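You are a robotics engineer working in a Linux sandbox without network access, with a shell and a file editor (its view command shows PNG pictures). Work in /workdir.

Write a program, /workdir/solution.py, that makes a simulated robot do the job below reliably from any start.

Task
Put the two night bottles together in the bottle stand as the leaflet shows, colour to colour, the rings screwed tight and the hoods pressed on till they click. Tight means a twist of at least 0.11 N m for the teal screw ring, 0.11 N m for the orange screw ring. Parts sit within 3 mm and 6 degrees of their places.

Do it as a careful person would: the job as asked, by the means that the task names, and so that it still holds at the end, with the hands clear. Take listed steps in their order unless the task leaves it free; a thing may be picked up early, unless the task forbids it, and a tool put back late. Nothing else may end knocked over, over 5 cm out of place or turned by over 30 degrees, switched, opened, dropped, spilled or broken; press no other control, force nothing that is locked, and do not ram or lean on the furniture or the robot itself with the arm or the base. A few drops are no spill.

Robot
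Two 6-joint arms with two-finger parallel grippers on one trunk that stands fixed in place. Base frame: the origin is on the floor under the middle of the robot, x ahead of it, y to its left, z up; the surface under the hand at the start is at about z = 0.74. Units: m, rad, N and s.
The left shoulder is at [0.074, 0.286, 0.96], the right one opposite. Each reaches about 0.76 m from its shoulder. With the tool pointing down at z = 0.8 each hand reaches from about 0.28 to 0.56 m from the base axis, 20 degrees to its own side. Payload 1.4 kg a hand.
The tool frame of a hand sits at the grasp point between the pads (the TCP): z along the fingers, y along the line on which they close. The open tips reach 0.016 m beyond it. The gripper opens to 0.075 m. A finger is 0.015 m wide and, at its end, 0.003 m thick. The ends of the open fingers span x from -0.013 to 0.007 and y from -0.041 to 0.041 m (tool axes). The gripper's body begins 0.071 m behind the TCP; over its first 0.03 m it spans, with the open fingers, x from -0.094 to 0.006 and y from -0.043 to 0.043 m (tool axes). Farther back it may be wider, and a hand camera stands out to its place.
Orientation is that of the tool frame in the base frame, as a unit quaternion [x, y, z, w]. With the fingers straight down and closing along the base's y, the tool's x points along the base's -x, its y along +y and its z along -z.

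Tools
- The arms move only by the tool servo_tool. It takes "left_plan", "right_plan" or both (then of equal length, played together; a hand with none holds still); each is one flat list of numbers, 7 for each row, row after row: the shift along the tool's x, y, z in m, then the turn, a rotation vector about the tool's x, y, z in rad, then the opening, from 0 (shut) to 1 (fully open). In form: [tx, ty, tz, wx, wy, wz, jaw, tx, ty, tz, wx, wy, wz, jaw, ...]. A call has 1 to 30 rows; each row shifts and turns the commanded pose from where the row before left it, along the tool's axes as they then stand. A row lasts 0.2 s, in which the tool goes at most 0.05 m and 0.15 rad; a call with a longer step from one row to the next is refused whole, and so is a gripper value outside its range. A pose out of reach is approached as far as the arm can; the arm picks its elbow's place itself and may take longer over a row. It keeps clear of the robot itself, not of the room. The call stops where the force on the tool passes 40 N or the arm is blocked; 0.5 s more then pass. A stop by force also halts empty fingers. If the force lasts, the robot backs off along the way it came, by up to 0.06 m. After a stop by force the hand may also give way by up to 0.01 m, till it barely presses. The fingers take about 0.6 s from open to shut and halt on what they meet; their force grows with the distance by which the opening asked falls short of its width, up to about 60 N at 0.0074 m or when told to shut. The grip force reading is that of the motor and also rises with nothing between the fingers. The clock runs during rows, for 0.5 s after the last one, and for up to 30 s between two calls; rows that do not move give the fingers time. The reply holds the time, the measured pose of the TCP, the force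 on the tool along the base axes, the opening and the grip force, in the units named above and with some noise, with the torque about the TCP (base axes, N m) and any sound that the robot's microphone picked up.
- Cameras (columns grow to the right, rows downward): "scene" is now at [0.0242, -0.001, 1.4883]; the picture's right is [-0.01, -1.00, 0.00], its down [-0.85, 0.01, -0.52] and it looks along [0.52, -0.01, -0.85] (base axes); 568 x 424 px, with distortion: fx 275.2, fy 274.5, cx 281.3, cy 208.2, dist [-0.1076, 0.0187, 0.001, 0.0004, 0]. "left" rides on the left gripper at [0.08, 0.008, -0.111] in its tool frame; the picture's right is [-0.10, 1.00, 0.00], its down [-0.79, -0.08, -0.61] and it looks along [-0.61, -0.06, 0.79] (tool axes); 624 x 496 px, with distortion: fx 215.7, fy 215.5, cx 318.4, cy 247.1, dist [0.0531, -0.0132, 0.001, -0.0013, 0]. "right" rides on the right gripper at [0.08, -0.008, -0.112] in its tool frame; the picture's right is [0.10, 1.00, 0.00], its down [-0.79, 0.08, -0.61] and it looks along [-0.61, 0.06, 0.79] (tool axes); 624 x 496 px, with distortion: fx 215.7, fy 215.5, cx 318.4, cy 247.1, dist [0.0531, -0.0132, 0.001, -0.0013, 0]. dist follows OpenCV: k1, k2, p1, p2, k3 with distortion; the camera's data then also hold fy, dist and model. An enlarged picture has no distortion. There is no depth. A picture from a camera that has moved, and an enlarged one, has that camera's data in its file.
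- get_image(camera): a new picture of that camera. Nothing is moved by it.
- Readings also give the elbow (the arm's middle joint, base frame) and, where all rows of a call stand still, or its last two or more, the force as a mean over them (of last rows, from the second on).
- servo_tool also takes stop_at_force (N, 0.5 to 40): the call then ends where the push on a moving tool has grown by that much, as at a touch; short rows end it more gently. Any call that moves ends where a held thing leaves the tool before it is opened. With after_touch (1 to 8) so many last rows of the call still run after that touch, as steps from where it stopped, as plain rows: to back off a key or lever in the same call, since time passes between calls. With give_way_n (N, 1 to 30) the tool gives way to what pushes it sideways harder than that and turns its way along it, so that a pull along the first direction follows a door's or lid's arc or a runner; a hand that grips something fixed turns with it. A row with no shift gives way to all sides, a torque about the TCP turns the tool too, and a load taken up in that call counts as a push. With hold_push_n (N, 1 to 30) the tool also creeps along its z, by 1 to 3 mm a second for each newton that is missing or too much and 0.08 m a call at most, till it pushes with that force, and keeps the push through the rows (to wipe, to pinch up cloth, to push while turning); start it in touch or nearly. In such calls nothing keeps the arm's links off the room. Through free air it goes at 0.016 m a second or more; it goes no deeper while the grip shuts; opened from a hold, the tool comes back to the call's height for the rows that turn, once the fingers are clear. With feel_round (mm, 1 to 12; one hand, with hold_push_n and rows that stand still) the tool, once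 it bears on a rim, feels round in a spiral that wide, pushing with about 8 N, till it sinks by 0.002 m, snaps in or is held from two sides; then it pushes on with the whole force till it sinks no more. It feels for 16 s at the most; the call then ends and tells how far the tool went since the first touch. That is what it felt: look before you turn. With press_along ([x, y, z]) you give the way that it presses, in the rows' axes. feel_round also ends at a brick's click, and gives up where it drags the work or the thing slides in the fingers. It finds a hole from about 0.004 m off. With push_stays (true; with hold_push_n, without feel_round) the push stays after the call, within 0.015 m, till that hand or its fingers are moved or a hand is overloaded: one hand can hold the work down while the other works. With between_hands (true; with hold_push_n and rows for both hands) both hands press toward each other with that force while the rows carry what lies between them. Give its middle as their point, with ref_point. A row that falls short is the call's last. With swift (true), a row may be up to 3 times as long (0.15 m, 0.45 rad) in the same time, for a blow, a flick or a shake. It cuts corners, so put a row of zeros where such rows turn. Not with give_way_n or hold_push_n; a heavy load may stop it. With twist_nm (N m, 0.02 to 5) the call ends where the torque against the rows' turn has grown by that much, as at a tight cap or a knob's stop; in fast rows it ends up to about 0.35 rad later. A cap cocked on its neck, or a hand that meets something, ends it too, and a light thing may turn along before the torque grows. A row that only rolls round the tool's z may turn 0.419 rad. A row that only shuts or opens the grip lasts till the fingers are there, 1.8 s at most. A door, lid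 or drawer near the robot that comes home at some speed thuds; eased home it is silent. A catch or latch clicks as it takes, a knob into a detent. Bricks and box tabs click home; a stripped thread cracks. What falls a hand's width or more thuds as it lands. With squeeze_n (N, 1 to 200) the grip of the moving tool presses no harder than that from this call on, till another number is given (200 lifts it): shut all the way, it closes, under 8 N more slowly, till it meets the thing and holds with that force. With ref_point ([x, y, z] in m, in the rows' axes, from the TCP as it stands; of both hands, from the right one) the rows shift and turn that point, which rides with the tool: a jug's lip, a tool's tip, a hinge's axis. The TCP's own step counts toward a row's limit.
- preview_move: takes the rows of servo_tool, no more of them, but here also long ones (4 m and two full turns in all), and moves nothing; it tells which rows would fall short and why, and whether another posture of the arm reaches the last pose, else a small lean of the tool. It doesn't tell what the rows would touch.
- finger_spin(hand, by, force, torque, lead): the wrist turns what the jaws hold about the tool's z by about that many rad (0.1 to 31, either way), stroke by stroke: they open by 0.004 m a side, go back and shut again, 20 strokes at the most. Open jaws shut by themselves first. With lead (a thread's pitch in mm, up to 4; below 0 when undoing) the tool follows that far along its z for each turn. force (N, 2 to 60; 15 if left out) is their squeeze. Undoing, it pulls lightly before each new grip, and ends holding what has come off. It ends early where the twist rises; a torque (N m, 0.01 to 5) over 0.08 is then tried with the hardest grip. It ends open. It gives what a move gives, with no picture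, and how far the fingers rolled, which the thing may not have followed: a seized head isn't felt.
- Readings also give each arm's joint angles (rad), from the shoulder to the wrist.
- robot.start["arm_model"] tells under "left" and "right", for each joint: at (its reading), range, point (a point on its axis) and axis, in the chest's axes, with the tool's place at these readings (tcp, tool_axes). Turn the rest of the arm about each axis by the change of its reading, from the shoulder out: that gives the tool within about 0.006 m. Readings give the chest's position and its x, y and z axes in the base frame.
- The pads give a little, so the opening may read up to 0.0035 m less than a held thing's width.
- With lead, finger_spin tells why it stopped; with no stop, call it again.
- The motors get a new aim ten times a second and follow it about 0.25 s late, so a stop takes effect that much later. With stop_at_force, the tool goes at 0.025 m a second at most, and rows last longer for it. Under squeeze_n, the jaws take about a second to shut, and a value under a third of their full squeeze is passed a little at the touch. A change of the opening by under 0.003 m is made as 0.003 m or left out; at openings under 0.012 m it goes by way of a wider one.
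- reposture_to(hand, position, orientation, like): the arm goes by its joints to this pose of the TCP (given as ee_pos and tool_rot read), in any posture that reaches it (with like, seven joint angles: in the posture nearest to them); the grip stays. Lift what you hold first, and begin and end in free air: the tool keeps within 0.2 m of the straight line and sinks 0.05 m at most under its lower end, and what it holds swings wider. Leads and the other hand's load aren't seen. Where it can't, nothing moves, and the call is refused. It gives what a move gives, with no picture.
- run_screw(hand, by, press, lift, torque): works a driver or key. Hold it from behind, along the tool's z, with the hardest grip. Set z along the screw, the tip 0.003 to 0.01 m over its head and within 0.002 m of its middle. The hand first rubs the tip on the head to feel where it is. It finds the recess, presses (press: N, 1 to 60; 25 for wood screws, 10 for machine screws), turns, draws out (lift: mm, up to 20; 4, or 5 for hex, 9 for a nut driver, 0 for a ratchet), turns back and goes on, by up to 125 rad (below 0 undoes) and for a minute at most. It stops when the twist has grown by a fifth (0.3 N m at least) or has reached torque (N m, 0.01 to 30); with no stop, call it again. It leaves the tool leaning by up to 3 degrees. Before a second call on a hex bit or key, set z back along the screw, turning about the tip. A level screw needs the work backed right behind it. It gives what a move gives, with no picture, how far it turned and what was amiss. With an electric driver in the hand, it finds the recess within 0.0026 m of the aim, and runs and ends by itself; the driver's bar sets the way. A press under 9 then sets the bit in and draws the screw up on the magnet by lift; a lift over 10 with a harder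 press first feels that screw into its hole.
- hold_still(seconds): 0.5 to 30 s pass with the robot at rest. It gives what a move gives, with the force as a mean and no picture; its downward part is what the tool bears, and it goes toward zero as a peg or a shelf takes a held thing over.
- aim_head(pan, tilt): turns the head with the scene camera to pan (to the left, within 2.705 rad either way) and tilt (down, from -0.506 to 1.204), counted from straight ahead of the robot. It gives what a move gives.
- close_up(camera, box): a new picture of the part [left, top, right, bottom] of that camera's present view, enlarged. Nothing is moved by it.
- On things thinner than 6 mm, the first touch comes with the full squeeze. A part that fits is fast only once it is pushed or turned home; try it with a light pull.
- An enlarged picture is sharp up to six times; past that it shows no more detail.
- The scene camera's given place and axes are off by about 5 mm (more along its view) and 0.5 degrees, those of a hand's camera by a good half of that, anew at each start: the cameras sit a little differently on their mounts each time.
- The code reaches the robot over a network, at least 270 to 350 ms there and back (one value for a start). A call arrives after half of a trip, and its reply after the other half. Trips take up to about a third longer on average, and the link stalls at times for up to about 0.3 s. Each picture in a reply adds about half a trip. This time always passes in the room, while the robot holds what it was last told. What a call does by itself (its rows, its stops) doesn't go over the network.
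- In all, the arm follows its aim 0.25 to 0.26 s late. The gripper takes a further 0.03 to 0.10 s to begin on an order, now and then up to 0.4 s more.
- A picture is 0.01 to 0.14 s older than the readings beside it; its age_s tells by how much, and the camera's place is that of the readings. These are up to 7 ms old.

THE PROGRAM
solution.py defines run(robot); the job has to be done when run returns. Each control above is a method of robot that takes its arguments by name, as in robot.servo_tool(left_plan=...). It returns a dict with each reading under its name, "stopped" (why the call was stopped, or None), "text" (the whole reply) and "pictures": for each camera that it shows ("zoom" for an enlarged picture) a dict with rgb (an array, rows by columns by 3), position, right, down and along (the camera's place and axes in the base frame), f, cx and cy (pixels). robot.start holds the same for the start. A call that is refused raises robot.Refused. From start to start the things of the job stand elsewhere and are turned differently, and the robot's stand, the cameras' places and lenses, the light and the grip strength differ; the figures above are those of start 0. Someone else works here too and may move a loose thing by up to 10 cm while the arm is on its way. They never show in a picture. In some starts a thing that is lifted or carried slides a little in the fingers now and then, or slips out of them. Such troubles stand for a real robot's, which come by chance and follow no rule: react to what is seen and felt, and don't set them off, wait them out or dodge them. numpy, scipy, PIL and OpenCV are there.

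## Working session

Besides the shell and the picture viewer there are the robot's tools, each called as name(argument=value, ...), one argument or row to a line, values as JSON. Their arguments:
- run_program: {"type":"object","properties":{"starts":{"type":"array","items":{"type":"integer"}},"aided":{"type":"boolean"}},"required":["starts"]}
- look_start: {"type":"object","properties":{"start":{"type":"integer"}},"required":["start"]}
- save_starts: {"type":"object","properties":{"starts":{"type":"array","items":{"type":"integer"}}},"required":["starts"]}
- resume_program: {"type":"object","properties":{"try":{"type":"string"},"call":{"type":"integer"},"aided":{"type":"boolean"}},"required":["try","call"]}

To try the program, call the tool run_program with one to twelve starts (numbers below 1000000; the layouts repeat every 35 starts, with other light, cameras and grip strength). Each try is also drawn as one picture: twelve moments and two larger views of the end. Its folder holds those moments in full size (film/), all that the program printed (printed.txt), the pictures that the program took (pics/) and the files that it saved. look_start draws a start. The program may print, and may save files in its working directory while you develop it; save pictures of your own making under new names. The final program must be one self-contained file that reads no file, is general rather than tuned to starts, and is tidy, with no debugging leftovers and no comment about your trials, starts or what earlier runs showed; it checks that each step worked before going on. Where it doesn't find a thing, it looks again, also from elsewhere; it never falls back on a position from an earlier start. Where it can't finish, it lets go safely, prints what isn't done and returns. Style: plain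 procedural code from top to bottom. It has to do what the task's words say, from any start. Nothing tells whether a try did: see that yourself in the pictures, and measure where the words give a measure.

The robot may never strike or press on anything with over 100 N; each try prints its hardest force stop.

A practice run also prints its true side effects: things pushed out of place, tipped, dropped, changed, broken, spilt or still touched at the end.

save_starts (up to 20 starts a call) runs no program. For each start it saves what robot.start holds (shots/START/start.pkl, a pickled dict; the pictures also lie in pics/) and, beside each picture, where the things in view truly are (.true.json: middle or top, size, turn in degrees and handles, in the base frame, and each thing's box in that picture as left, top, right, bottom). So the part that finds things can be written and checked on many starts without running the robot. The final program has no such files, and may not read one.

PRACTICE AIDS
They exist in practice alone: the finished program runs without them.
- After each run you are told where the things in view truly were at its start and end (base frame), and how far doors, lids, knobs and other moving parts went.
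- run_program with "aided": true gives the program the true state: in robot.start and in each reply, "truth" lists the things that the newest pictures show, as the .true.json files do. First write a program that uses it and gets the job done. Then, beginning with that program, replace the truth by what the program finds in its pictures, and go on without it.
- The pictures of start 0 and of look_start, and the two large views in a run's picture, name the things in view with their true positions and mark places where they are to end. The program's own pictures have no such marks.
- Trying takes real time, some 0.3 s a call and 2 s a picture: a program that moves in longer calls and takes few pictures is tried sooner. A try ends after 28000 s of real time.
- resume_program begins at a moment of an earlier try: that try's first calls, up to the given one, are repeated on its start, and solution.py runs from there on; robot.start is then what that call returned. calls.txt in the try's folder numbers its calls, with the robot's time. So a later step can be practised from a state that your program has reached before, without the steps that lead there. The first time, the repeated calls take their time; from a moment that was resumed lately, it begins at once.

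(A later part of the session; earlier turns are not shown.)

```bash
cd /workdir; cat src/b_vision.py src/c_filter.py
```

```text
# ---------------------------------------------------------------- pictures

def make_view(camera, picture):
    """A picture with its camera model, as read, and its colour gradients."""
    u, _, vt = np.linalg.svd(np.stack([picture["right"], picture["down"], picture["along"]], -1))
    rgb = cv2.GaussianBlur(picture["rgb"].astype(np.float32), (0, 0), 0.8)
    red, green, blue = np.moveaxis(rgb / np.float32(0.8 * np.median(rgb[::4, ::4]) + 40), -1, 0)
    opponent = np.dstack([(red + green + blue) * 0.23, (red - green) * 1.3, (red + green) / 2 - blue])
    return SimpleNamespace(
        camera=camera, read=(np.array(picture["position"], float), u @ vt), rgb=rgb,
        f=np.array([picture["f"], picture.get("fy", picture["f"])]), c=np.array([picture["cx"], picture["cy"]]),
        dist=np.array(picture.get("dist", np.zeros(5))), size=np.array(rgb.shape[1::-1]),
        gx=cv2.Sobel(opponent, cv2.CV_32F, 1, 0, scale=0.125), gy=cv2.Sobel(opponent, cv2.CV_32F, 0, 1, scale=0.125))


def project(view, X):
    Y = (X - view.p) @ view.R
    depth = np.maximum(Y[..., 2], 1e-3)
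    x, y = Y[..., 0] / depth, Y[..., 1] / depth
    k1, k2, p1, p2, k3 = view.dist
    r2 = np.minimum(x * x + y * y, 4.0)
    k = 1 + r2 * (k1 + r2 * (k2 + r2 * k3))
    return np.stack([x * k + 2 * p1 * x * y + p2 * (r2 + 2 * x * x),
                     y * k + p1 * (r2 + 2 * y * y) + 2 * p2 * x * y], -1) * view.f + view.c


def in_picture(view, X, border=4):
    uv = project(view, X)
    return (unit(X - view.p) @ view.R[:, 2] > 0.5) & np.all((uv > border) & (uv < view.size - 1 - border), -1)


def sample(image, uv):
    """Image values at pixels uv, an array of shape (rows, columns, 2)."""
    uv = uv.astype(np.float32)
    return cv2.remap(image, uv[..., 0], uv[..., 1], cv2.INTER_LINEAR)


def edge_strength(view, uv, normal):
    gradient = sample(view.gx, uv) * normal[..., :1] + sample(view.gy, uv) * normal[..., 1:]
    return np.sqrt(np.einsum("...i,...i", gradient, gradient))


def nearest_edges(view, uv, normal, reach):
    """For each outline point: how far along its normal the likeliest edge lies, and how clear it is."""
    steps = np.arange(-np.ceil(2.5 * reach + 1), np.ceil(2.5 * reach + 1) + 0.1, 0.5)
    g = edge_strength(view, uv[:, None] + normal[:, None] * steps[:, None], normal[:, None])
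    peak = (g[:, 1:-1] >= g[:, :-2]) & (g[:, 1:-1] > g[:, 2:])
    score = peak * np.minimum(g[:, 1:-1], 0.06) * np.exp(-0.5 * (steps[1:-1] / reach) ** 2)
    best = score.argmax(1) + 1
    mass = np.exp(-0.5 * (steps - steps[best][:, None]) ** 2) * g ** 2
    clear = np.clip((g[np.arange(len(g)), best] - 0.008) / 0.025, 0, 1) * (score.max(1) > 0)
    return (mass * steps).sum(1) / (mass.sum(1) + 1e-12), clear


# ---------------------------------------------------------------- outlines of the parts

def make_shape(kind):
    corners = np.array(PROFILES[kind], float) / 1000
    sides = np.diff(corners, axis=0)
    solid = np.zeros((440, 160), np.uint8)          # the cross-section, at 0.25 mm a cell
    cv2.fillPoly(solid, [np.round(corners * 64000).astype(np.int32)], 1, shift=4)
    skin = [(r * np.cos(a), r * np.sin(a), h) for corner, side in zip(corners, sides)
            for r, h in np.linspace(corner, corner + side, int(np.linalg.norm(side) / 0.002) + 1, endpoint=False)
            for a in np.linspace(0, 2 * np.pi, int(np.pi * r / 0.001) + 1, endpoint=False)]
    around = np.pad(1 - solid, ((160, 160), (0, 160)), constant_values=1)
    return SimpleNamespace(distance=cv2.distanceTransform(around, cv2.DIST_L2, 5)[::4, ::4] / 4000,
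                           corners=corners, sides=sides, skin=np.array(skin), normals=unit(sides[:, ::-1] * [1, -1]),
                           solid=cv2.erode(solid, np.ones((3, 3), np.uint8)) > 0,
                           lines=np.array(PRINTED_LINES.get(kind, [])) / 1000, clear=CLEAR_ABOVE.get(kind, 999) / 1000,
                           radius=corners[:, 0].max(), height=corners[:, 1].max())


SHAPES = {kind: make_shape(kind) for kind in PROFILES}


def hidden_by(shape, points, eye):
    """Which points the shape hides from the eye; all in the shape's frame."""
    way = unit(eye - points)
    to_middle = UP * shape.height / 2 - points
    along = (to_middle * way).sum(-1)
    bound = np.hypot(shape.radius, shape.height / 2)
    near = (np.linalg.norm(np.cross(to_middle, way), axis=-1) < bound) & (along > -bound)
    steps = np.maximum(along[near, None] - bound, 0) + np.arange(0.0012, 2 * bound, 0.0012)
    Y = (points[near, None] + way[near, None] * steps[..., None]) * 4000
    r, h = (np.hypot(Y[..., 0], Y[..., 1]) + 0.8).astype(int), np.round(Y[..., 2]).astype(int)
    hidden = np.zeros(len(points), bool)
    hidden[near] = (shape.solid[np.clip(h, 0, 439), np.minimum(r, 159)] & (h >= 0)).any(1)
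    return hidden


def outline(shape, eye, step):
    """Points and tangents of the silhouette and the creases that the eye sees, in the shape's frame."""
    distance, bearing = np.hypot(eye[0], eye[1]) + 1e-9, np.arctan2(eye[1], eye[0])
    rows = []                                       # radius, height, angle, tangent (out, round, up)
    for i, ((r, h), side, normal) in enumerate(zip(shape.corners, shape.sides, shape.normals)):
        length = np.linalg.norm(side)
        if abs(normal[0]) > 1e-3 and length > 0.0012:
            cosine = (r - normal[1] * (eye[2] - h) / normal[0]) / distance
            count = max(1, int(length / step))
            if abs(cosine) < 1:
                rows += [(r + side[0] * t, h + side[1] * t, sign * np.arccos(cosine), side[0], 0, side[1])
                         for t in (np.arange(count) + 0.5) / count for sign in (1, -1)]
        if r > 0 and h < shape.clear:
            before = shape.normals[i - 1]
            angles = np.linspace(0, 2 * np.pi, max(8, int(2 * np.pi * r / step)), endpoint=False)
            a, b = (n[0] * (distance * np.cos(angles) - r) + n[1] * (eye[2] - h) > 0 for n in (before, normal))
            convex = before[0] * normal[1] > before[1] * normal[0]
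            shown = ((a != b) & convex) | (a & b & (before @ normal < 0.75))
            rows += [(r, h, angle, 0, 1, 0) for angle in angles[shown]]
    rows += [(r, h, angle, 0, 1, 0) for r, h in shape.lines for angle in np.arange(-1.2, 1.2, step / r)]
    rows = np.array(rows)
    out = np.stack([np.cos(rows[:, 2] + bearing), np.sin(rows[:, 2] + bearing), np.zeros(len(rows))], -1)
    points = rows[:, :1] * out + rows[:, 1:2] * UP
    tangents = unit(rows[:, 3:4] * out + rows[:, 4:5] * np.cross(UP, out) + rows[:, 5:] * UP)
    seen = ~hidden_by(shape, points, eye)
    return points[seen], tangents[seen]


def hidden_by_arm(hand, points, eye, own_camera):
    """Which points a hand, or its arm, hides from the eye."""
    p, R, _ = frame(hand)
    start, end = (points - p) @ R, (eye - p) @ R
    hidden = np.zeros(len(points), bool)
    faces = gripper_faces(S.reply[hand + "_opening"])
    for piece in faces[:2] + faces[4:] if own_camera else faces:
        a = start @ piece[:, :3].T + piece[:, 3] - (0.0015 if own_camera else 0.006)
        b = end @ piece[:, :3].T + piece[:, 3] - (0.0015 if own_camera else 0.006)
        t = a / (a - b + 1e-12)
        hidden |= np.where(a > b, t, 0).max(1) < np.minimum(np.where(a < b, t, 1).min(1), 1)
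    if not own_camera:
        way = unit(eye - points)
        for ball in arm_balls(hand, S.arms[hand].joints):
            hidden |= (np.linalg.norm(np.cross(ball - points, way), axis=1) < 0.055) & \
                      (np.linalg.norm(ball - eye) < np.linalg.norm(points - eye, axis=1))
    return hidden


def arm_balls(hand, q):
    """Centres of balls of about 5 cm radius that cover the arm from the shoulder to the wrist."""
    points, axes, _, _ = arm_frames(hand, q)
    return np.vstack([np.linspace(points[1], points[2], 6), np.linspace(points[2], points[3], 6)[1:],
                      (points[3] + points[4]) / 2, points[4] + 0.04 * SIDE[hand] * axes[4]])


def squash(name):
    """How the jaws deform a soft part that they hold."""
    part = S.parts[name]
    if not (part.known and part.parent in SIDE and part.kind in SOFT):
        return np.eye(3)
    across = frame(part.parent)[1][:, 1]
    share = np.clip((S.reply[part.parent + "_opening"] + 0.0004) / GRIPS[part.kind][1], 0.6, 1)
    return np.eye(3) - (1 - share) * np.outer(across, across)


def visible_outline(view, name, p, R):
    """The outline of a part at pose p, R, without what other things hide, and the share that is left."""
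    shape = SHAPES[S.parts[name].kind]
    step = np.clip(4 * np.linalg.norm(p - view.p) / view.f[0], 0.0015, 0.004)
    M = squash(name) @ R
    points, tangents = outline(shape, np.linalg.solve(M, view.p - p), step)
    points, tangents = p + points @ M.T, tangents @ M.T
    seen = in_picture(view, points)
    for other, part in S.parts.items():
        if other != name and located(other) and seen.any():
            po, Ro, _ = frame(other)
            seen[seen] = ~hidden_by(SHAPES[part.kind], (points[seen] - po) @ Ro, (view.p - po) @ Ro)
    for hand in SIDE:
        if seen.any():
            seen[seen] = ~hidden_by_arm(hand, points[seen], view.p, hand == view.camera)
    return points[seen], tangents[seen], seen.mean()


def outline_in_picture(view, points, tangents):
    """Pixels, edge normals, and each pixel's movement per twist of the points about the base origin."""
    uv = project(view, points)
    slope = np.stack([project(view, points + 1e-5 * axis) - uv for axis in np.eye(3)], -1) / 1e-5
    along = unit(np.einsum("nij,nj->ni", slope, tangents))
    return uv, along[:, ::-1] * [1, -1], np.concatenate([slope, np.cross(points[:, None], slope)], -1)


def best_shift(view, uv, normal, spread):
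    """The shift of an outline, of covariance spread in pixels, that lays it best on the picture's edges."""
    reach = np.minimum(3.5 * np.sqrt(np.diag(spread)) + 1.5, 90)
    step = 1.5 if reach.max() < 45 else 2.2
    grid = np.stack(np.meshgrid(*(np.arange(-(r // step), r // step + 1) * step for r in reach)), -1).reshape(-1, 2)
    cost = np.einsum("ni,ij,nj->n", grid, np.linalg.inv(spread + np.eye(2)), grid)
    grid, cost = grid[cost < 13], cost[cost < 13]
    every = max(1, len(uv) // 90)
    strength = edge_strength(view, uv[None, ::every] + grid[:, None], normal[None, ::every])
    return grid[np.argmax(np.minimum(strength / 0.05, 1).mean(1) - 0.004 * cost)]


def moved(twist, points, pivot):
    """Points after a twist about the base origin, applied as a true rotation about the pivot."""
    return pivot + twist[:3] + np.cross(twist[3:], pivot) + (points - pivot) @ rot(twist[3:]).T


def fit_outline(view, trace, pivot, spread):
    """Fits the outline trace(twist) to the picture, for a twist of prior covariance spread.

    Returns the twist, its information matrix and vector from the picture alone, and the share of
    the outline that lies on edges."""
    twist = np.zeros(6)
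    points, tangents = trace(twist)
    if len(points) < 12:
        return None
    uv, normal, motion = outline_in_picture(view, points, tangents)
    middle = motion.mean(0)
    in_pixels = middle @ spread @ middle.T
    twist = spread @ middle.T @ np.linalg.solve(in_pixels + 0.25 * np.eye(2), best_shift(view, uv, normal, in_pixels))
    rest = spread - spread @ middle.T @ np.linalg.solve(in_pixels + np.eye(2), middle @ spread)
    wide = np.clip(np.sqrt(np.einsum("nij,jk,nik->n", motion, rest, motion).max()), 1.5, 6)
    prior = np.linalg.inv(spread)
    for number, reach in enumerate(np.geomspace(wide, 1.0, 6)):
        if number in (0, 3):
            base = twist
            traced, tangents = trace(base)
            if len(traced) < 12:
                return None
        points = moved(twist - base, traced, pivot)
        uv, normal, motion = outline_in_picture(view, points, tangents)
        J = np.einsum("ni,nij->nj", normal, motion)
        offset, clear = nearest_edges(view, uv, normal, reach)
        target = offset + J @ twist
        for _ in range(4):
            weight = clear / (1 + ((target - J @ twist) / (0.7 * reach)) ** 2) ** 2 / max(1.0, reach / 1.5) ** 2
            H, b = J.T @ (J * weight[:, None]), J.T @ (weight * target)
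            twist = np.linalg.solve(H + prior, b)
    return SimpleNamespace(twist=twist, H=H, b=b, count=len(points), uv=uv,
                           quality=np.mean(clear * (np.abs(target - J @ twist) < 1.0)))


# ---------------------------------------------------------------- the filter

# Standard deviations of the errors (m, rad).
SCENE_ERROR = [0.004, 0.004, 0.006] + [0.007] * 3
MOUNT_ERROR = [0.002, 0.002, 0.003] + [0.004] * 3
ARM_ERROR = [0.012, 0.012, 0.012, 0.012, 0.012, 0.05] + [0.01] * 3 + [0.003] * 3 + [0.02] * 3 + [0.003] * 3
POSTURE_ERROR = np.array([0.003] * 3 + [0.015] * 3)


def add_state(name, deviations, mean=0.0):
    """Gives the filter a block of unknowns, or starts an existing block anew."""
    if name not in S.block:
        S.block[name] = slice(len(S.x), len(S.x) + len(deviations))
        S.x, S.P = np.pad(S.x, (0, len(deviations))), np.pad(S.P, (0, len(deviations)))
    block = S.block[name]
    S.x[block], S.P[block], S.P[:, block] = mean, 0, 0
    S.P[block, block] = np.diag(np.square(deviations))


def loosen(name, deviations):
    S.P[S.block[name], S.block[name]] += np.diag(np.square(deviations))


def put_part(name, parent, position, deviations, R=np.eye(3)):
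    """Sets where a part's foot is believed to be, in the frame of its parent (None: the base)."""
    part = S.parts[name]
    part.parent, part.R, part.known = parent, R, True
    add_state(name, deviations, np.r_[position, 0, 0])


def located(name):
    """Whether the place of a part is known, and that of whatever it sits on."""
    return name not in S.parts or (S.parts[name].known and located(S.parts[name].parent))


def arm_error_basis(hand, p, R):
    """Shift and turn of the tool per unknown of the arm: joint offsets, sag, tool offset, base offset."""
    points, axes, _, _ = arm_frames(hand, solve_arm(hand, p, R)[0])
    joints = np.hstack([np.cross(axes, p - points), axes]).T
    masses = [(points[2] + points[3]) / 2, points[4]]
    sag = [np.cross(masses[0] - points[1], -UP) @ axes[1] + np.cross(masses[1] - points[1], -UP) @ axes[1],
           np.cross(masses[0] - points[2], -UP) @ axes[2] + np.cross(masses[1] - points[2], -UP) @ axes[2],
           np.cross((points[4] + p) / 2 - points[3], -UP) @ axes[3] * 4]
    return np.hstack([joints, joints[:, 1:4] * sag, np.kron(np.eye(2), R), np.eye(6)[:, :3]])


def note_pose(hand, p, R):
    """Takes in a hand's pose as read. What was learnt about its last posture fades as it moves."""
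    arm = S.arms[hand]
    joints = solve_arm(hand, p, R)[0]
    change = np.linalg.norm(p - arm.noted[0]) + 0.1 * np.linalg.norm(rotvec(R @ arm.noted[1].T))
    if change > 0.002:
        keep = np.exp(-change / 0.15)
        block = S.block[hand + " posture"]
        S.x[block] *= keep
        S.P[block] *= keep
        S.P[:, block] *= keep
        loosen(hand + " posture", POSTURE_ERROR * np.sqrt(1 - keep ** 2))
        arm.noted = p, R
    arm.read, arm.joints, arm.basis = (p, R), joints, arm_error_basis(hand, p, R)


def note_reply(reply):
    if "left_ee_pos" in reply:
        S.reply = reply
        for hand in SIDE:
            note_pose(hand, *read_pose(reply, hand))
    return reply


def read_pose(reply, hand):
    return np.array(reply[hand + "_ee_pos"], float), Rotation.from_quat(reply[hand + "_tool_rot"]).as_matrix()


def frame(name):
    """Best estimate of the pose of a hand or part, and its twist per change of the filter's state."""
    G = np.zeros((6, len(S.x)))
    if name is None:
        return np.zeros(3), np.eye(3), G
    if name in SIDE:
        arm = S.arms[name]
        error = arm.basis @ S.x[S.block[name]] + S.x[S.block[name + " posture"]]
        p, R = arm.read[0] + error[:3], rot(error[3:]) @ arm.read[1]
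        G[:, S.block[name + " posture"]] = about(p)
        G[:, S.block[name]] = about(p) @ arm.basis
        return p, R, G
    part, x = S.parts[name], S.x[S.block[name]]
    p, R, G = frame(part.parent)
    p, own = p + R @ x[:3], R @ part.R
    G[:, S.block[name]] = np.hstack([about(p, R)[:, :3], about(p, own)[:, 3:5]])
    return p, own @ rot([x[3], x[4], 0]), G


def aim(view):
    """Brings the view's camera pose up to date with the filter."""
    if view.camera in SIDE:
        p, R, view.G = frame(view.camera)
        p, R = p + R @ S.arms[view.camera].mount[0], R @ S.arms[view.camera].mount[1]
    else:
        (p, R), view.G = view.read, np.zeros((6, len(S.x)))
    block = S.block[view.camera + " camera"]
    view.p, view.R = p + R @ S.x[block][:3], R @ rot(S.x[block][3:])
    view.G[:, block] = about(view.p, R)
    return view


def take_in(camera, picture):
    view = make_view(camera, picture)
    if camera in SIDE:
        offset, turn = S.arms[camera].mount
        R = view.read[1] @ turn.T
        note_pose(camera, view.read[0] - R @ offset, R)
    return aim(view)


def update(G, fit, slack):
    """Takes in a fit of the twist G @ state, which also holds an error of covariance slack."""
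    gain = S.P @ G.T @ np.linalg.inv(np.eye(6) + fit.H @ (G @ S.P @ G.T + slack))
    S.x = S.x + gain @ fit.b
    S.P = S.P - gain @ fit.H @ G @ S.P
    S.P = (S.P + S.P.T) / 2


def fit_part(view, name):
    """Fits a part's outline near where the filter expects it; None if too little of it is in view."""
    aim(view)
    p, R, G = frame(name)
    G = G - view.G
    shape = SHAPES[S.parts[name].kind]
    middle = p + R[:, 2] * shape.height / 2
    if not in_picture(view, middle, -0.05 * view.f[0] / np.linalg.norm(middle - view.p)):
        return None
    distance = np.linalg.norm(middle - view.p)
    pixel = distance / view.f[0]
    rough = 2.0 if S.parts[name].kind in ("bottle", "hood") else 1.0
    M = about(middle, turn_onto(UP, unit(middle - view.p)))
    size_error = 0.003 + 0.25 * pixel / shape.radius
    slack = M @ np.diag(np.square([0.0001 + 0.2 * pixel] * 2 + [distance * size_error] + [0.005 + size_error] * 3)) \
        @ M.T * rough
    shares = []

    def trace(twist):
        points, tangents, share = visible_outline(view, name, moved(twist, p, middle), rot(twist[3:]) @ R)
        shares.append(share)
        return points, tangents

    spread = G @ S.P @ G.T + slack
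    fit = fit_outline(view, trace, middle, spread)
    if fit is None or shares[-1] < 0.15:
        return None
    fit.G, fit.slack, fit.share = G, slack, shares[-1]
    fit.surprise = fit.twist @ np.linalg.solve(spread, fit.twist)
    fit.good = fit.quality > {"teat": 0.3, "bottle": 0.35, "hood": 0.35}.get(S.parts[name].kind, 0.45) and fit.surprise < 30
    return fit


def observe(view, names):
    """Fits these parts in the view, and takes in the fits that are good. Returns all fits by name."""
    fits = {}
    for name in names:
        fit = fit_part(view, name) if located(name) else None
        if fit is not None:
            fits[name] = fit
            if fit.good:
                update(fit.G, fit, fit.slack)
    return fits


def observe_fingers(view):
    """Finds the empty fingers in their hand's picture, which tells how the camera sits on its mount."""
    hand = view.camera
    p, R, G = frame(hand)
    pieces = list(zip(FINGER_OUTLINE, FINGER_OUTLINE[1:], (12, 6, 6, 3, 14, 12)))
    points = np.vstack([np.linspace(a, b, 2 * count + 1)[1::2] for a, b, count in pieces])
    tangents = np.vstack([[unit(b - a)] * count for a, b, count in pieces])
    points += [0, S.reply[hand + "_opening"] / 2, 0]
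    points, tangents = (np.vstack([v, v * [1, -1, 1]]) @ R.T for v in (points, tangents))
    seen = in_picture(aim(view), p + points)
    slack = about(p) @ np.diag(np.square([0.0002] * 3 + [0.003] * 3)) @ about(p).T
    G = G - view.G
    fit = fit_outline(view, lambda twist: (moved(twist, p + points[seen], p), tangents[seen]), p, G @ S.P @ G.T + slack)
    if fit is not None and fit.quality > 0.5:
        update(G, fit, slack)
    return fit


def start_filter(reply):
    S.x, S.P, S.block, S.arms, S.parts = np.zeros(0), np.zeros((0, 0)), {}, {}, {}
    S.leaflet, S.clicks = None, 0
    add_state("scene camera", SCENE_ERROR)
    for hand in SIDE:
        p, R = read_pose(reply, hand)
        position, axes = make_view(hand, reply["pictures"][hand]).read
        S.arms[hand] = SimpleNamespace(noted=(p, R), command=(p, R), jaw=1.0, astray=False, watching=False,
                                       mount=((position - p) @ R, R.T @ axes))
        add_state(hand, ARM_ERROR)
        add_state(hand + " posture", POSTURE_ERROR)
        add_state(hand + " camera", MOUNT_ERROR)
    for colour in COLOURS:
        for kind in PROFILES:
            S.parts[f"{colour} {kind}"] = SimpleNamespace(kind=kind, colour=colour, known=False, parent=None,
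                                                           seated=False, fast=False)
            add_state(f"{colour} {kind}", [0.0] * 5)
    note_reply(reply)
    S.whole = {camera: take_in(camera, reply["pictures"][camera]) for camera in SIDE}
```

```bash
cd /workdir; cat src/d_motion.py src/e_search.py
```

```text
# ---------------------------------------------------------------- moving and looking

TOUCH = 7.0     # an upward force over this is more than the joints' friction


class Setback(Exception):
    """A step did not work; the text says what was seen or felt."""


def require(condition, text):
    if not condition:
        raise Setback(text)


def call(tool, **arguments):
    reply = note_reply(getattr(S.robot, tool)(**arguments))
    S.clicks += any(line.startswith("heard") and ("snap" in line or "click" in line) for line in reply["text"].split("\n"))
    return reply


def reading_for(hand, p, R):
    """The pose that a hand must read for its tool to be truly at p, R."""
    now, turned, _ = frame(hand)
    keep = np.exp(-(np.linalg.norm(p - now) + 0.1 * np.linalg.norm(rotvec(R @ turned.T))) / 0.15)
    read = p, R
    for _ in range(2):
        error = arm_error_basis(hand, *read) @ S.x[S.block[hand]] + keep * S.x[S.block[hand + " posture"]]
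        read = p - error[:3], rot(-error[3:]) @ R
    return read


def play(hand, poses, step=0.04, turn=0.13, rest=2, **options):
    """Leads the commanded pose through these poses, then rests. Returns the last reply."""
    arm = S.arms[hand]
    rows, (p, R) = [], arm.command
    for goal, axes in poses:
        swing = rotvec(R.T @ axes)
        count = int(max(1, np.ceil(np.linalg.norm(goal - p) / step), np.ceil(np.linalg.norm(swing) / turn)))
        rows += [[*((goal - p) @ R @ rot(swing * i / count) / count), *(swing / count), arm.jaw] for i in range(count)]
        p, R = goal, axes
    rows += [[0.0] * 6 + [arm.jaw]] * rest
    for first in range(0, len(rows), 30):
        reply = call("servo_tool", **{hand + "_plan": np.ravel(rows[first:first + 30]).tolist()}, **options)
        if "out of reach" in reply["text"]:
            reply["stopped"] = "out of reach"
        if reply["stopped"]:
            p, R = arm.read
            break
    arm.command = p, R
    arm.astray |= bool(reply["stopped"]) or "hold_push_n" in options
    return reply


def nudge(hand, shift=np.zeros(3), rotation=np.eye(3), **options):
    p, R = S.arms[hand].command
    return play(hand, [(p + shift, rotation @ R)], **options)


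def set_jaws(hand, width, rest=2, **options):
    S.arms[hand].jaw = float(np.clip(width / OPEN, 0, 1))
    return play(hand, [], rest=rest, **options)


def upward_force(hand):
    return S.reply.get(hand + "_mean force", S.reply[hand + "_ft_force"])[2]


def check_move(hand, reply):
    name = held_by(hand)
    require(name is None or gripping(hand, name), f"the {name} slipped out of the {hand} hand")
    require(reply["stopped"] in (None, "out of reach"), f"the {hand} hand {reply['stopped']}")


def gripping(hand, name):
    kind = S.parts[name].kind
    return -(0.3 if kind in SOFT else 0.15) * GRIPS[kind][1] < S.reply[hand + "_opening"] - GRIPS[kind][1] < 0.0025


def travel(hand, p, R):
    """Moves a hand through free air. If its commanded pose is not known exactly, that is set anew first."""
    arm = S.arms[hand]
    arm.watching = False
    if arm.astray:
        arm.command, arm.astray = arm.read, False
        with suppress(S.robot.Refused):
            call("reposture_to", hand=hand, position=arm.read[0].tolist(), like=S.reply[hand + "_joint angles"],
                 orientation=Rotation.from_matrix(arm.read[1]).as_quat().tolist())
    check_move(hand, play(hand, [reading_for(hand, *pose) for pose in plan_route(hand, p, R)], rest=4))


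def park(hand):
    spot = np.array([0.25, 0.5 * SIDE[hand], 1.0])
    if np.linalg.norm(frame(hand)[0] - spot) > 0.04:
        travel(hand, spot, tool_axes(0, 0))


def offset_from(hand, goal, way):
    """How far the tool stands off the pose goal() along way, and its miss across that."""
    miss = goal()[0] - frame(hand)[0]
    return -miss @ way, miss - (miss @ way) * way


def approach(hand, goal, way, end, stride, steer=0.8):
    """Goes against way in strides till the pose goal() is only end away. False if the tool meets something first.

    The joints' play makes the tool jump aside where it turns back, so the course is only corrected on the way down."""
    for _ in range(20):
        gap, aside = offset_from(hand, goal, way)
        if gap < end + 0.0008:
            return True
        down = (gap - end) / np.ceil((gap - end) / stride)
        check_move(hand, nudge(hand, steer * aside - way * down, rot(steer * rotvec(goal()[1] @ frame(hand)[1].T)),
                               rest=3, step=np.clip(down / 3, 0.002, 0.015)))
        if upward_force(hand) > TOUCH:
            break
    return False


def line_up(hand, goal, way, end, tolerance):
    """Approaches till the pose goal() is only end away, and again from higher up if it is not met closely enough."""
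    for again in range(4):
        if again:
            rise(hand, 0.012, way)
        free = approach(hand, goal, way, end, 0.004)
        gap, aside = offset_from(hand, goal, way)
        require(free or gap < end + 0.002, f"the {hand} hand meets something on its way down")
        if np.linalg.norm(aside) < tolerance * (1 + 0.4 * again):
            return
    raise Setback(f"the {hand} hand does not get to its place")


def unload(hand):
    """Lifts the tool until it no longer presses, after a call that pushed."""
    for _ in range(6):
        force = upward_force(hand)
        if force < 4:
            break
        nudge(hand, UP * min(force / 2200, 0.01), step=0.003, rest=3)
    S.arms[hand].command = S.arms[hand].read[0], S.arms[hand].command[1]


def rise(hand, height, way=UP):
    check_move(hand, nudge(hand, way * height, step=np.clip(height / 6, 0.004, 0.015), rest=2))


def whole_view(camera):
    S.whole[camera] = take_in(camera, S.robot.get_image(camera=camera)["pictures"][camera])
    return S.whole[camera]


def enlarged_view(camera, point, radius):
    """An enlarged picture of what lies within radius of the point."""
    whole = aim(S.whole[camera])
    half = radius * whole.f[1] / max((point - whole.p) @ whole.R[:, 2], 0.03)
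    half = np.clip(half, whole.size[1] / 12, whole.size[1] / 2 - 1) * whole.size / whole.size[1]
    middle = np.clip(project(whole, point), half, whole.size - half)
    box = [int(v) for v in (*(middle - half), *(middle + half))]
    return take_in(camera, S.robot.close_up(camera=camera, box=box)["pictures"]["zoom"])


# ---------------------------------------------------------------- searching the table

def ramp(x, low, high):
    return np.clip((x - low) / (high - low), 0, 1)


def table_grid(x, y, step):
    return np.stack(np.meshgrid(np.arange(*x, step), np.arange(*y, step), [TABLE], indexing="ij"), -1)[:, :, 0]


def material_maps(view):
    """How much each pixel looks like each material, judged against the colour of the table."""
    logs = np.log(view.rgb + 8)
    grid = table_grid((0.28, 0.72), (-0.55, 0.55), 0.01).reshape(-1, 3)
    grid = grid[in_picture(view, grid)]
    red, green, blue = np.moveaxis(logs - np.median(sample(logs, project(view, grid)[None])[0], axis=0), -1, 0)
    cold, bluish = ramp(green - red, 0.35, 0.5), ramp(blue - green, 0.4, 0.5)
    maps = {"blue": cold * bluish, "teal": cold * (1 - bluish), "orange": ramp(red - blue, 0.15, 0.3),
            "pale": ramp(blue - red, 0.12, 0.24) * (1 - cold) * ramp(green, 0.0, 0.2)}
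    for colour in COLOURS:
        maps[f"{colour} glass"] = cv2.morphologyEx(maps["pale"] + maps[colour], cv2.MORPH_CLOSE, np.ones((4, 4)))
    return maps


def evidence(view, kind, colour=None):
    """Where the picture shows the material of a part, and where nothing else explains the picture."""
    material = {"tube": "blue", "teat": "pale", "sleeve": "pale", "bottle": f"{colour} glass"}.get(kind, colour)
    free = view.free if material in ("blue", colour) else view.free * view.off_plates
    return view.maps[material] * free, free


def find_leaflet(view):
    """Finds the leaflet's lower edge, a long pale line on the table. Returns its middle and axes."""
    grid = table_grid((0.5, 1.0), (-0.65, 0.65), 0.004)
    pale = sample(material_maps(view)["pale"], project(view, grid))
    cells = np.stack(np.mgrid[-30:31, -62:63], -1) * 0.004
    found = []
    for yaw in np.radians(np.arange(-24, 25)):
        R = rot(UP * yaw)
        depth, across = np.moveaxis(np.abs(cells @ R[:2, :2] - [0.008, 0]), -1, 0)
        inner = (depth < 0.008) & (across < LEAFLET[1] / 2)
        outer = (depth < 0.024) & (across < LEAFLET[1] / 2 + 0.016) & ~inner & (cells @ R[:2, 0] < 0.016)
        score = cv2.filter2D(pale, -1, inner / inner.sum() - outer / outer.sum())[10:95]
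        found.append((score.max(), grid[10:95].reshape(-1, 3)[score.argmax()], R))
    return max(found, key=lambda f: f[0])[1:]


def resting(kind, middle, tilt, heading):
    """The pose of a part that rests on the table with its middle over this point."""
    shape = SHAPES[kind]
    R = rot(np.array([-np.sin(heading), np.cos(heading), 0]) * tilt)
    foot = middle - R[:, 2] * shape.height / 2
    return np.r_[foot[:2], TABLE - (shape.skin @ R[2]).min() * (tilt > 0)], R


def silhouette(view, skin, p, R):
    """Pixels that a thing covers, pixels just outside it, and the spacing of both."""
    cell = 0.002 * view.f[0] / np.linalg.norm(p - view.p)
    uv = project(view, p + skin @ R.T) / cell
    corner = uv.min(0) - 4
    mask = np.zeros((uv.max(0) - corner + 5).astype(int), np.uint8)
    mask[tuple((uv - corner + 0.5).astype(int).T)] = 1
    mask = cv2.morphologyEx(mask, cv2.MORPH_CLOSE, np.ones((2, 2)))
    rim = cv2.dilate(mask, np.ones((5, 5))) > cv2.dilate(mask, np.ones((3, 3)))
    return [(np.argwhere(cells) + corner - 0.5) * cell for cells in (cv2.erode(mask, np.ones((3, 3))), rim)] + [cell]


def claim(view, name):
    """Marks the pixels of a known part as explained."""
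    p, R, _ = frame(name)
    if in_picture(view, p, -60):
        inside, _, cell = silhouette(view, SHAPES[S.parts[name].kind].skin, p, R)
        for u, v in inside:
            cv2.circle(view.free, (round(u), round(v)), round(2 * cell), 0, -1)
    kind = S.parts[name].kind
    if kind in PLATES and plate_pose(kind) and in_picture(view, p, -200):
        p, R = plate_pose(kind)
        corners = np.array([(x, y, z) for x in (-0.5, 0.5) for y in (-0.5, 0.5) for z in (0, 1)]) * PLATES[kind][:3]
        cv2.fillConvexPoly(view.off_plates, cv2.convexHull(project(view, p + corners @ R.T).astype(np.int32)), 0)


def cover(view, material, free, skin, p, R, reach, least_seen=0.5):
    """Slides a thing by up to reach. Returns the shifts, in m and in pixels, and how well each suits its colour."""
    shifts = np.stack(np.mgrid[-8:9, -8:9, :1], -1).reshape(-1, 3) * reach / 8
    middle = p + R @ skin.mean(0)
    pixels = (project(view, middle + shifts) - project(view, middle))[:, None]
    inside, outside = (cells[::len(cells) // 120 + 1] + pixels for cells in silhouette(view, skin, p, R)[:2])
    fill = sample(material, inside).mean(1) / np.maximum(sample(free, inside).mean(1), least_seen)
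    return shifts, pixels, fill - sample(material, outside).mean(1)


def match(view, name, middle, tilt, heading, reach):
    """Slides a resting part by up to reach, to where its colour and outline suit the picture best."""
    kind = S.parts[name].kind
    p, R = resting(kind, middle, tilt, heading)
    result = SimpleNamespace(score=0.0, view=view, name=name, middle=middle, tilt=tilt, heading=heading)
    points, tangents, _ = visible_outline(view, name, p, R)
    if len(points) >= 20:
        every = len(points) // 80 + 1
        uv, normal, _ = outline_in_picture(view, points[::every], tangents[::every])
        shifts, pixels, score = cover(view, *evidence(view, kind, S.parts[name].colour), SHAPES[kind].skin, p, R, reach)
        score *= 0.4 + 0.6 * np.minimum(edge_strength(view, uv + pixels, normal[None]) / 0.05, 1).mean(1)
        result.score, result.middle = score.max(), middle + shifts[score.argmax()]
    return result


def patches(view, material, height, radius):
    """Points at this height over the table where the picture shows a patch of the material."""
    grid = table_grid(*TABLE_AREA, 0.004) + UP * height
    mass = sample(material, project(view, grid)) * in_picture(view, grid)
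    mass = cv2.GaussianBlur(mass, (0, 0), radius * 150) - cv2.GaussianBlur(mass, (0, 0), radius * 450)
    peaks = (mass == cv2.dilate(mass, np.ones((9, 9)))) & (mass > 0.15)
    return grid[peaks][np.argsort(-mass[peaks])[:6]]


def find_holder(views):
    """Finds the tube holder by its pale silhouette, and notes its two sleeves."""
    length, width, thickness, _ = PLATES["sleeve"]
    plate = np.mgrid[-length / 2:length / 2:0.002, -width / 2:width / 2:0.002, :thickness:3j].reshape(3, -1).T
    sleeves = np.array([[-0.03, 0, 0], [0.03, 0, 0]])
    skin = np.vstack([plate, *(SHAPES["sleeve"].skin + at for at in sleeves)])
    found = [(0.0,)]
    for view in views:
        material, free = evidence(view, "sleeve")
        for peak in patches(view, material, 0.01, 0.04):
            for heading in np.radians(np.arange(0, 180, 7.5)):
                p, R = peak - UP * 0.01, rot(UP * heading)
                shifts, _, score = cover(view, material, free, skin, p, R, 0.024, least_seen=0.9)
                found.append((score.max(), p + shifts[score.argmax()], R, view))
    best = max(found, key=lambda f: f[0])
    if best[0] > 0.65:
        for colour, at in zip(COLOURS, sleeves):
            accept(f"{colour} sleeve", best[1] + best[2] @ at, np.eye(3), best[3], views)


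def refine(guess):
    for reach, swing in ((0.008, 0.14), (0.003, 0.06)):
        guess = max((match(guess.view, guess.name, guess.middle, guess.tilt, guess.heading + turn, reach)
                     for turn in ((-swing, 0, swing) if np.sin(guess.tilt) > 0.1 else (0,))), key=lambda g: g.score)
    return guess


def guesses(view, name, tilts):
    """The best match of a part at each unexplained patch of its colour, for each tilt."""
    kind, found = S.parts[name].kind, []
    for tilt in np.radians(tilts):
        p, R = resting(kind, np.zeros(3), tilt, 0)
        height = p[2] - TABLE + R[2, 2] * SHAPES[kind].height * (0.8 if kind == "tube" else 0.5)
        for peak in patches(view, evidence(view, kind, S.parts[name].colour)[0], height, SHAPES[kind].radius):
            headings = np.arange(16 if np.sin(tilt) > 0.1 else 1) * np.pi / 8
            best = max((match(view, name, peak, tilt, heading, 0.028) for heading in headings), key=lambda g: g.score)
            if best.score > 0.25:
                found.append(refine(best))
    return found


def put_resting(name, p, R):
    lying = abs(R[2, 2]) < 0.99
    put_part(name, None, p, [0.006, 0.006] + ([0.003, 0.08, 0.08] if lying else [0.0003, 0.003, 0.003]), R)


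def accept(name, p, R, view, views):
    """Notes a part that was found in one of the views, and marks it as explained in all of them."""
    put_resting(name, p, R)
    observe(view, [name])
    for other in views:
        claim(aim(other), name)


def merit(guess):
    """Weighs a guess by its colour match and by how closely its outline can be fitted."""
    put_resting(guess.name, *resting(S.parts[guess.name].kind, guess.middle, guess.tilt, guess.heading))
    fit = fit_part(guess.view, guess.name)
    S.parts[guess.name].known = False
    return guess.score + (fit.quality if fit else 0) - (0.1 if guess.tilt else 0)


def search_kind(views, kind, tilts, least):
    missing = [name for name, part in S.parts.items() if part.kind == kind and not part.known]
    found = [guess for view in views for name in missing for guess in guesses(view, name, tilts)]
    while found:
        best = max(found, key=lambda g: g.score)
        if best.score < least:
            break
        if len(tilts) > 1:
            best = max((g for g in found if g.name == best.name and g.score > best.score - 0.15), key=merit)
        accept(best.name, *resting(kind, best.middle, best.tilt, best.heading), best.view, views)
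        found = [refine(g) if np.linalg.norm((g.middle - best.middle)[:2]) < 0.1 else g
                 for g in found if g.name != best.name]


def search(views):
    """Looks in these views for all the parts whose place is not known, the clear ones first."""
    for view in views:
        view.maps = material_maps(aim(view))
        view.free, view.off_plates = np.ones((2, *view.size[::-1]), np.float32)
        cv2.fillPoly(view.free, [project(view, leaflet_corners()).astype(np.int32)], 0)
        for name in S.parts:
            if located(name):
                claim(view, name)
    for kind in ("socket", "hood", "ring", "tube", "teat", "bottle"):
        search_kind(views, kind, (0,), 0.85)
    if plate_pose("sleeve") is None:
        find_holder(views)
    for kind in ("socket", "hood", "ring", "tube", "bottle", "teat"):
        search_kind(views, kind, (0, *TILTS.get(kind, ())), 0.6)


def plate_pose(kind):
    """The middle and the axes of the plate under the sockets or the sleeves; None if it is not known."""
    if not all(S.parts[f"{colour} {kind}"].known for colour in COLOURS):
        return None
    a, b = (frame(f"{colour} {kind}")[0] for colour in COLOURS)
    R = rot(UP * np.arctan2(b[1] - a[1], b[0] - a[0]))
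    return (a + b) / 2 - R[:, 1] * (0.006 if kind == "socket" else 0), R


def leaflet_corners():
    p, R = S.leaflet
    return p + np.array([(LEAFLET[0] * up, LEAFLET[1] / 2 * side, LEAFLET[2] * up)
                         for up, side in ((0, 1), (0, -1), (1, -1), (1, 1))]) @ R.T
```

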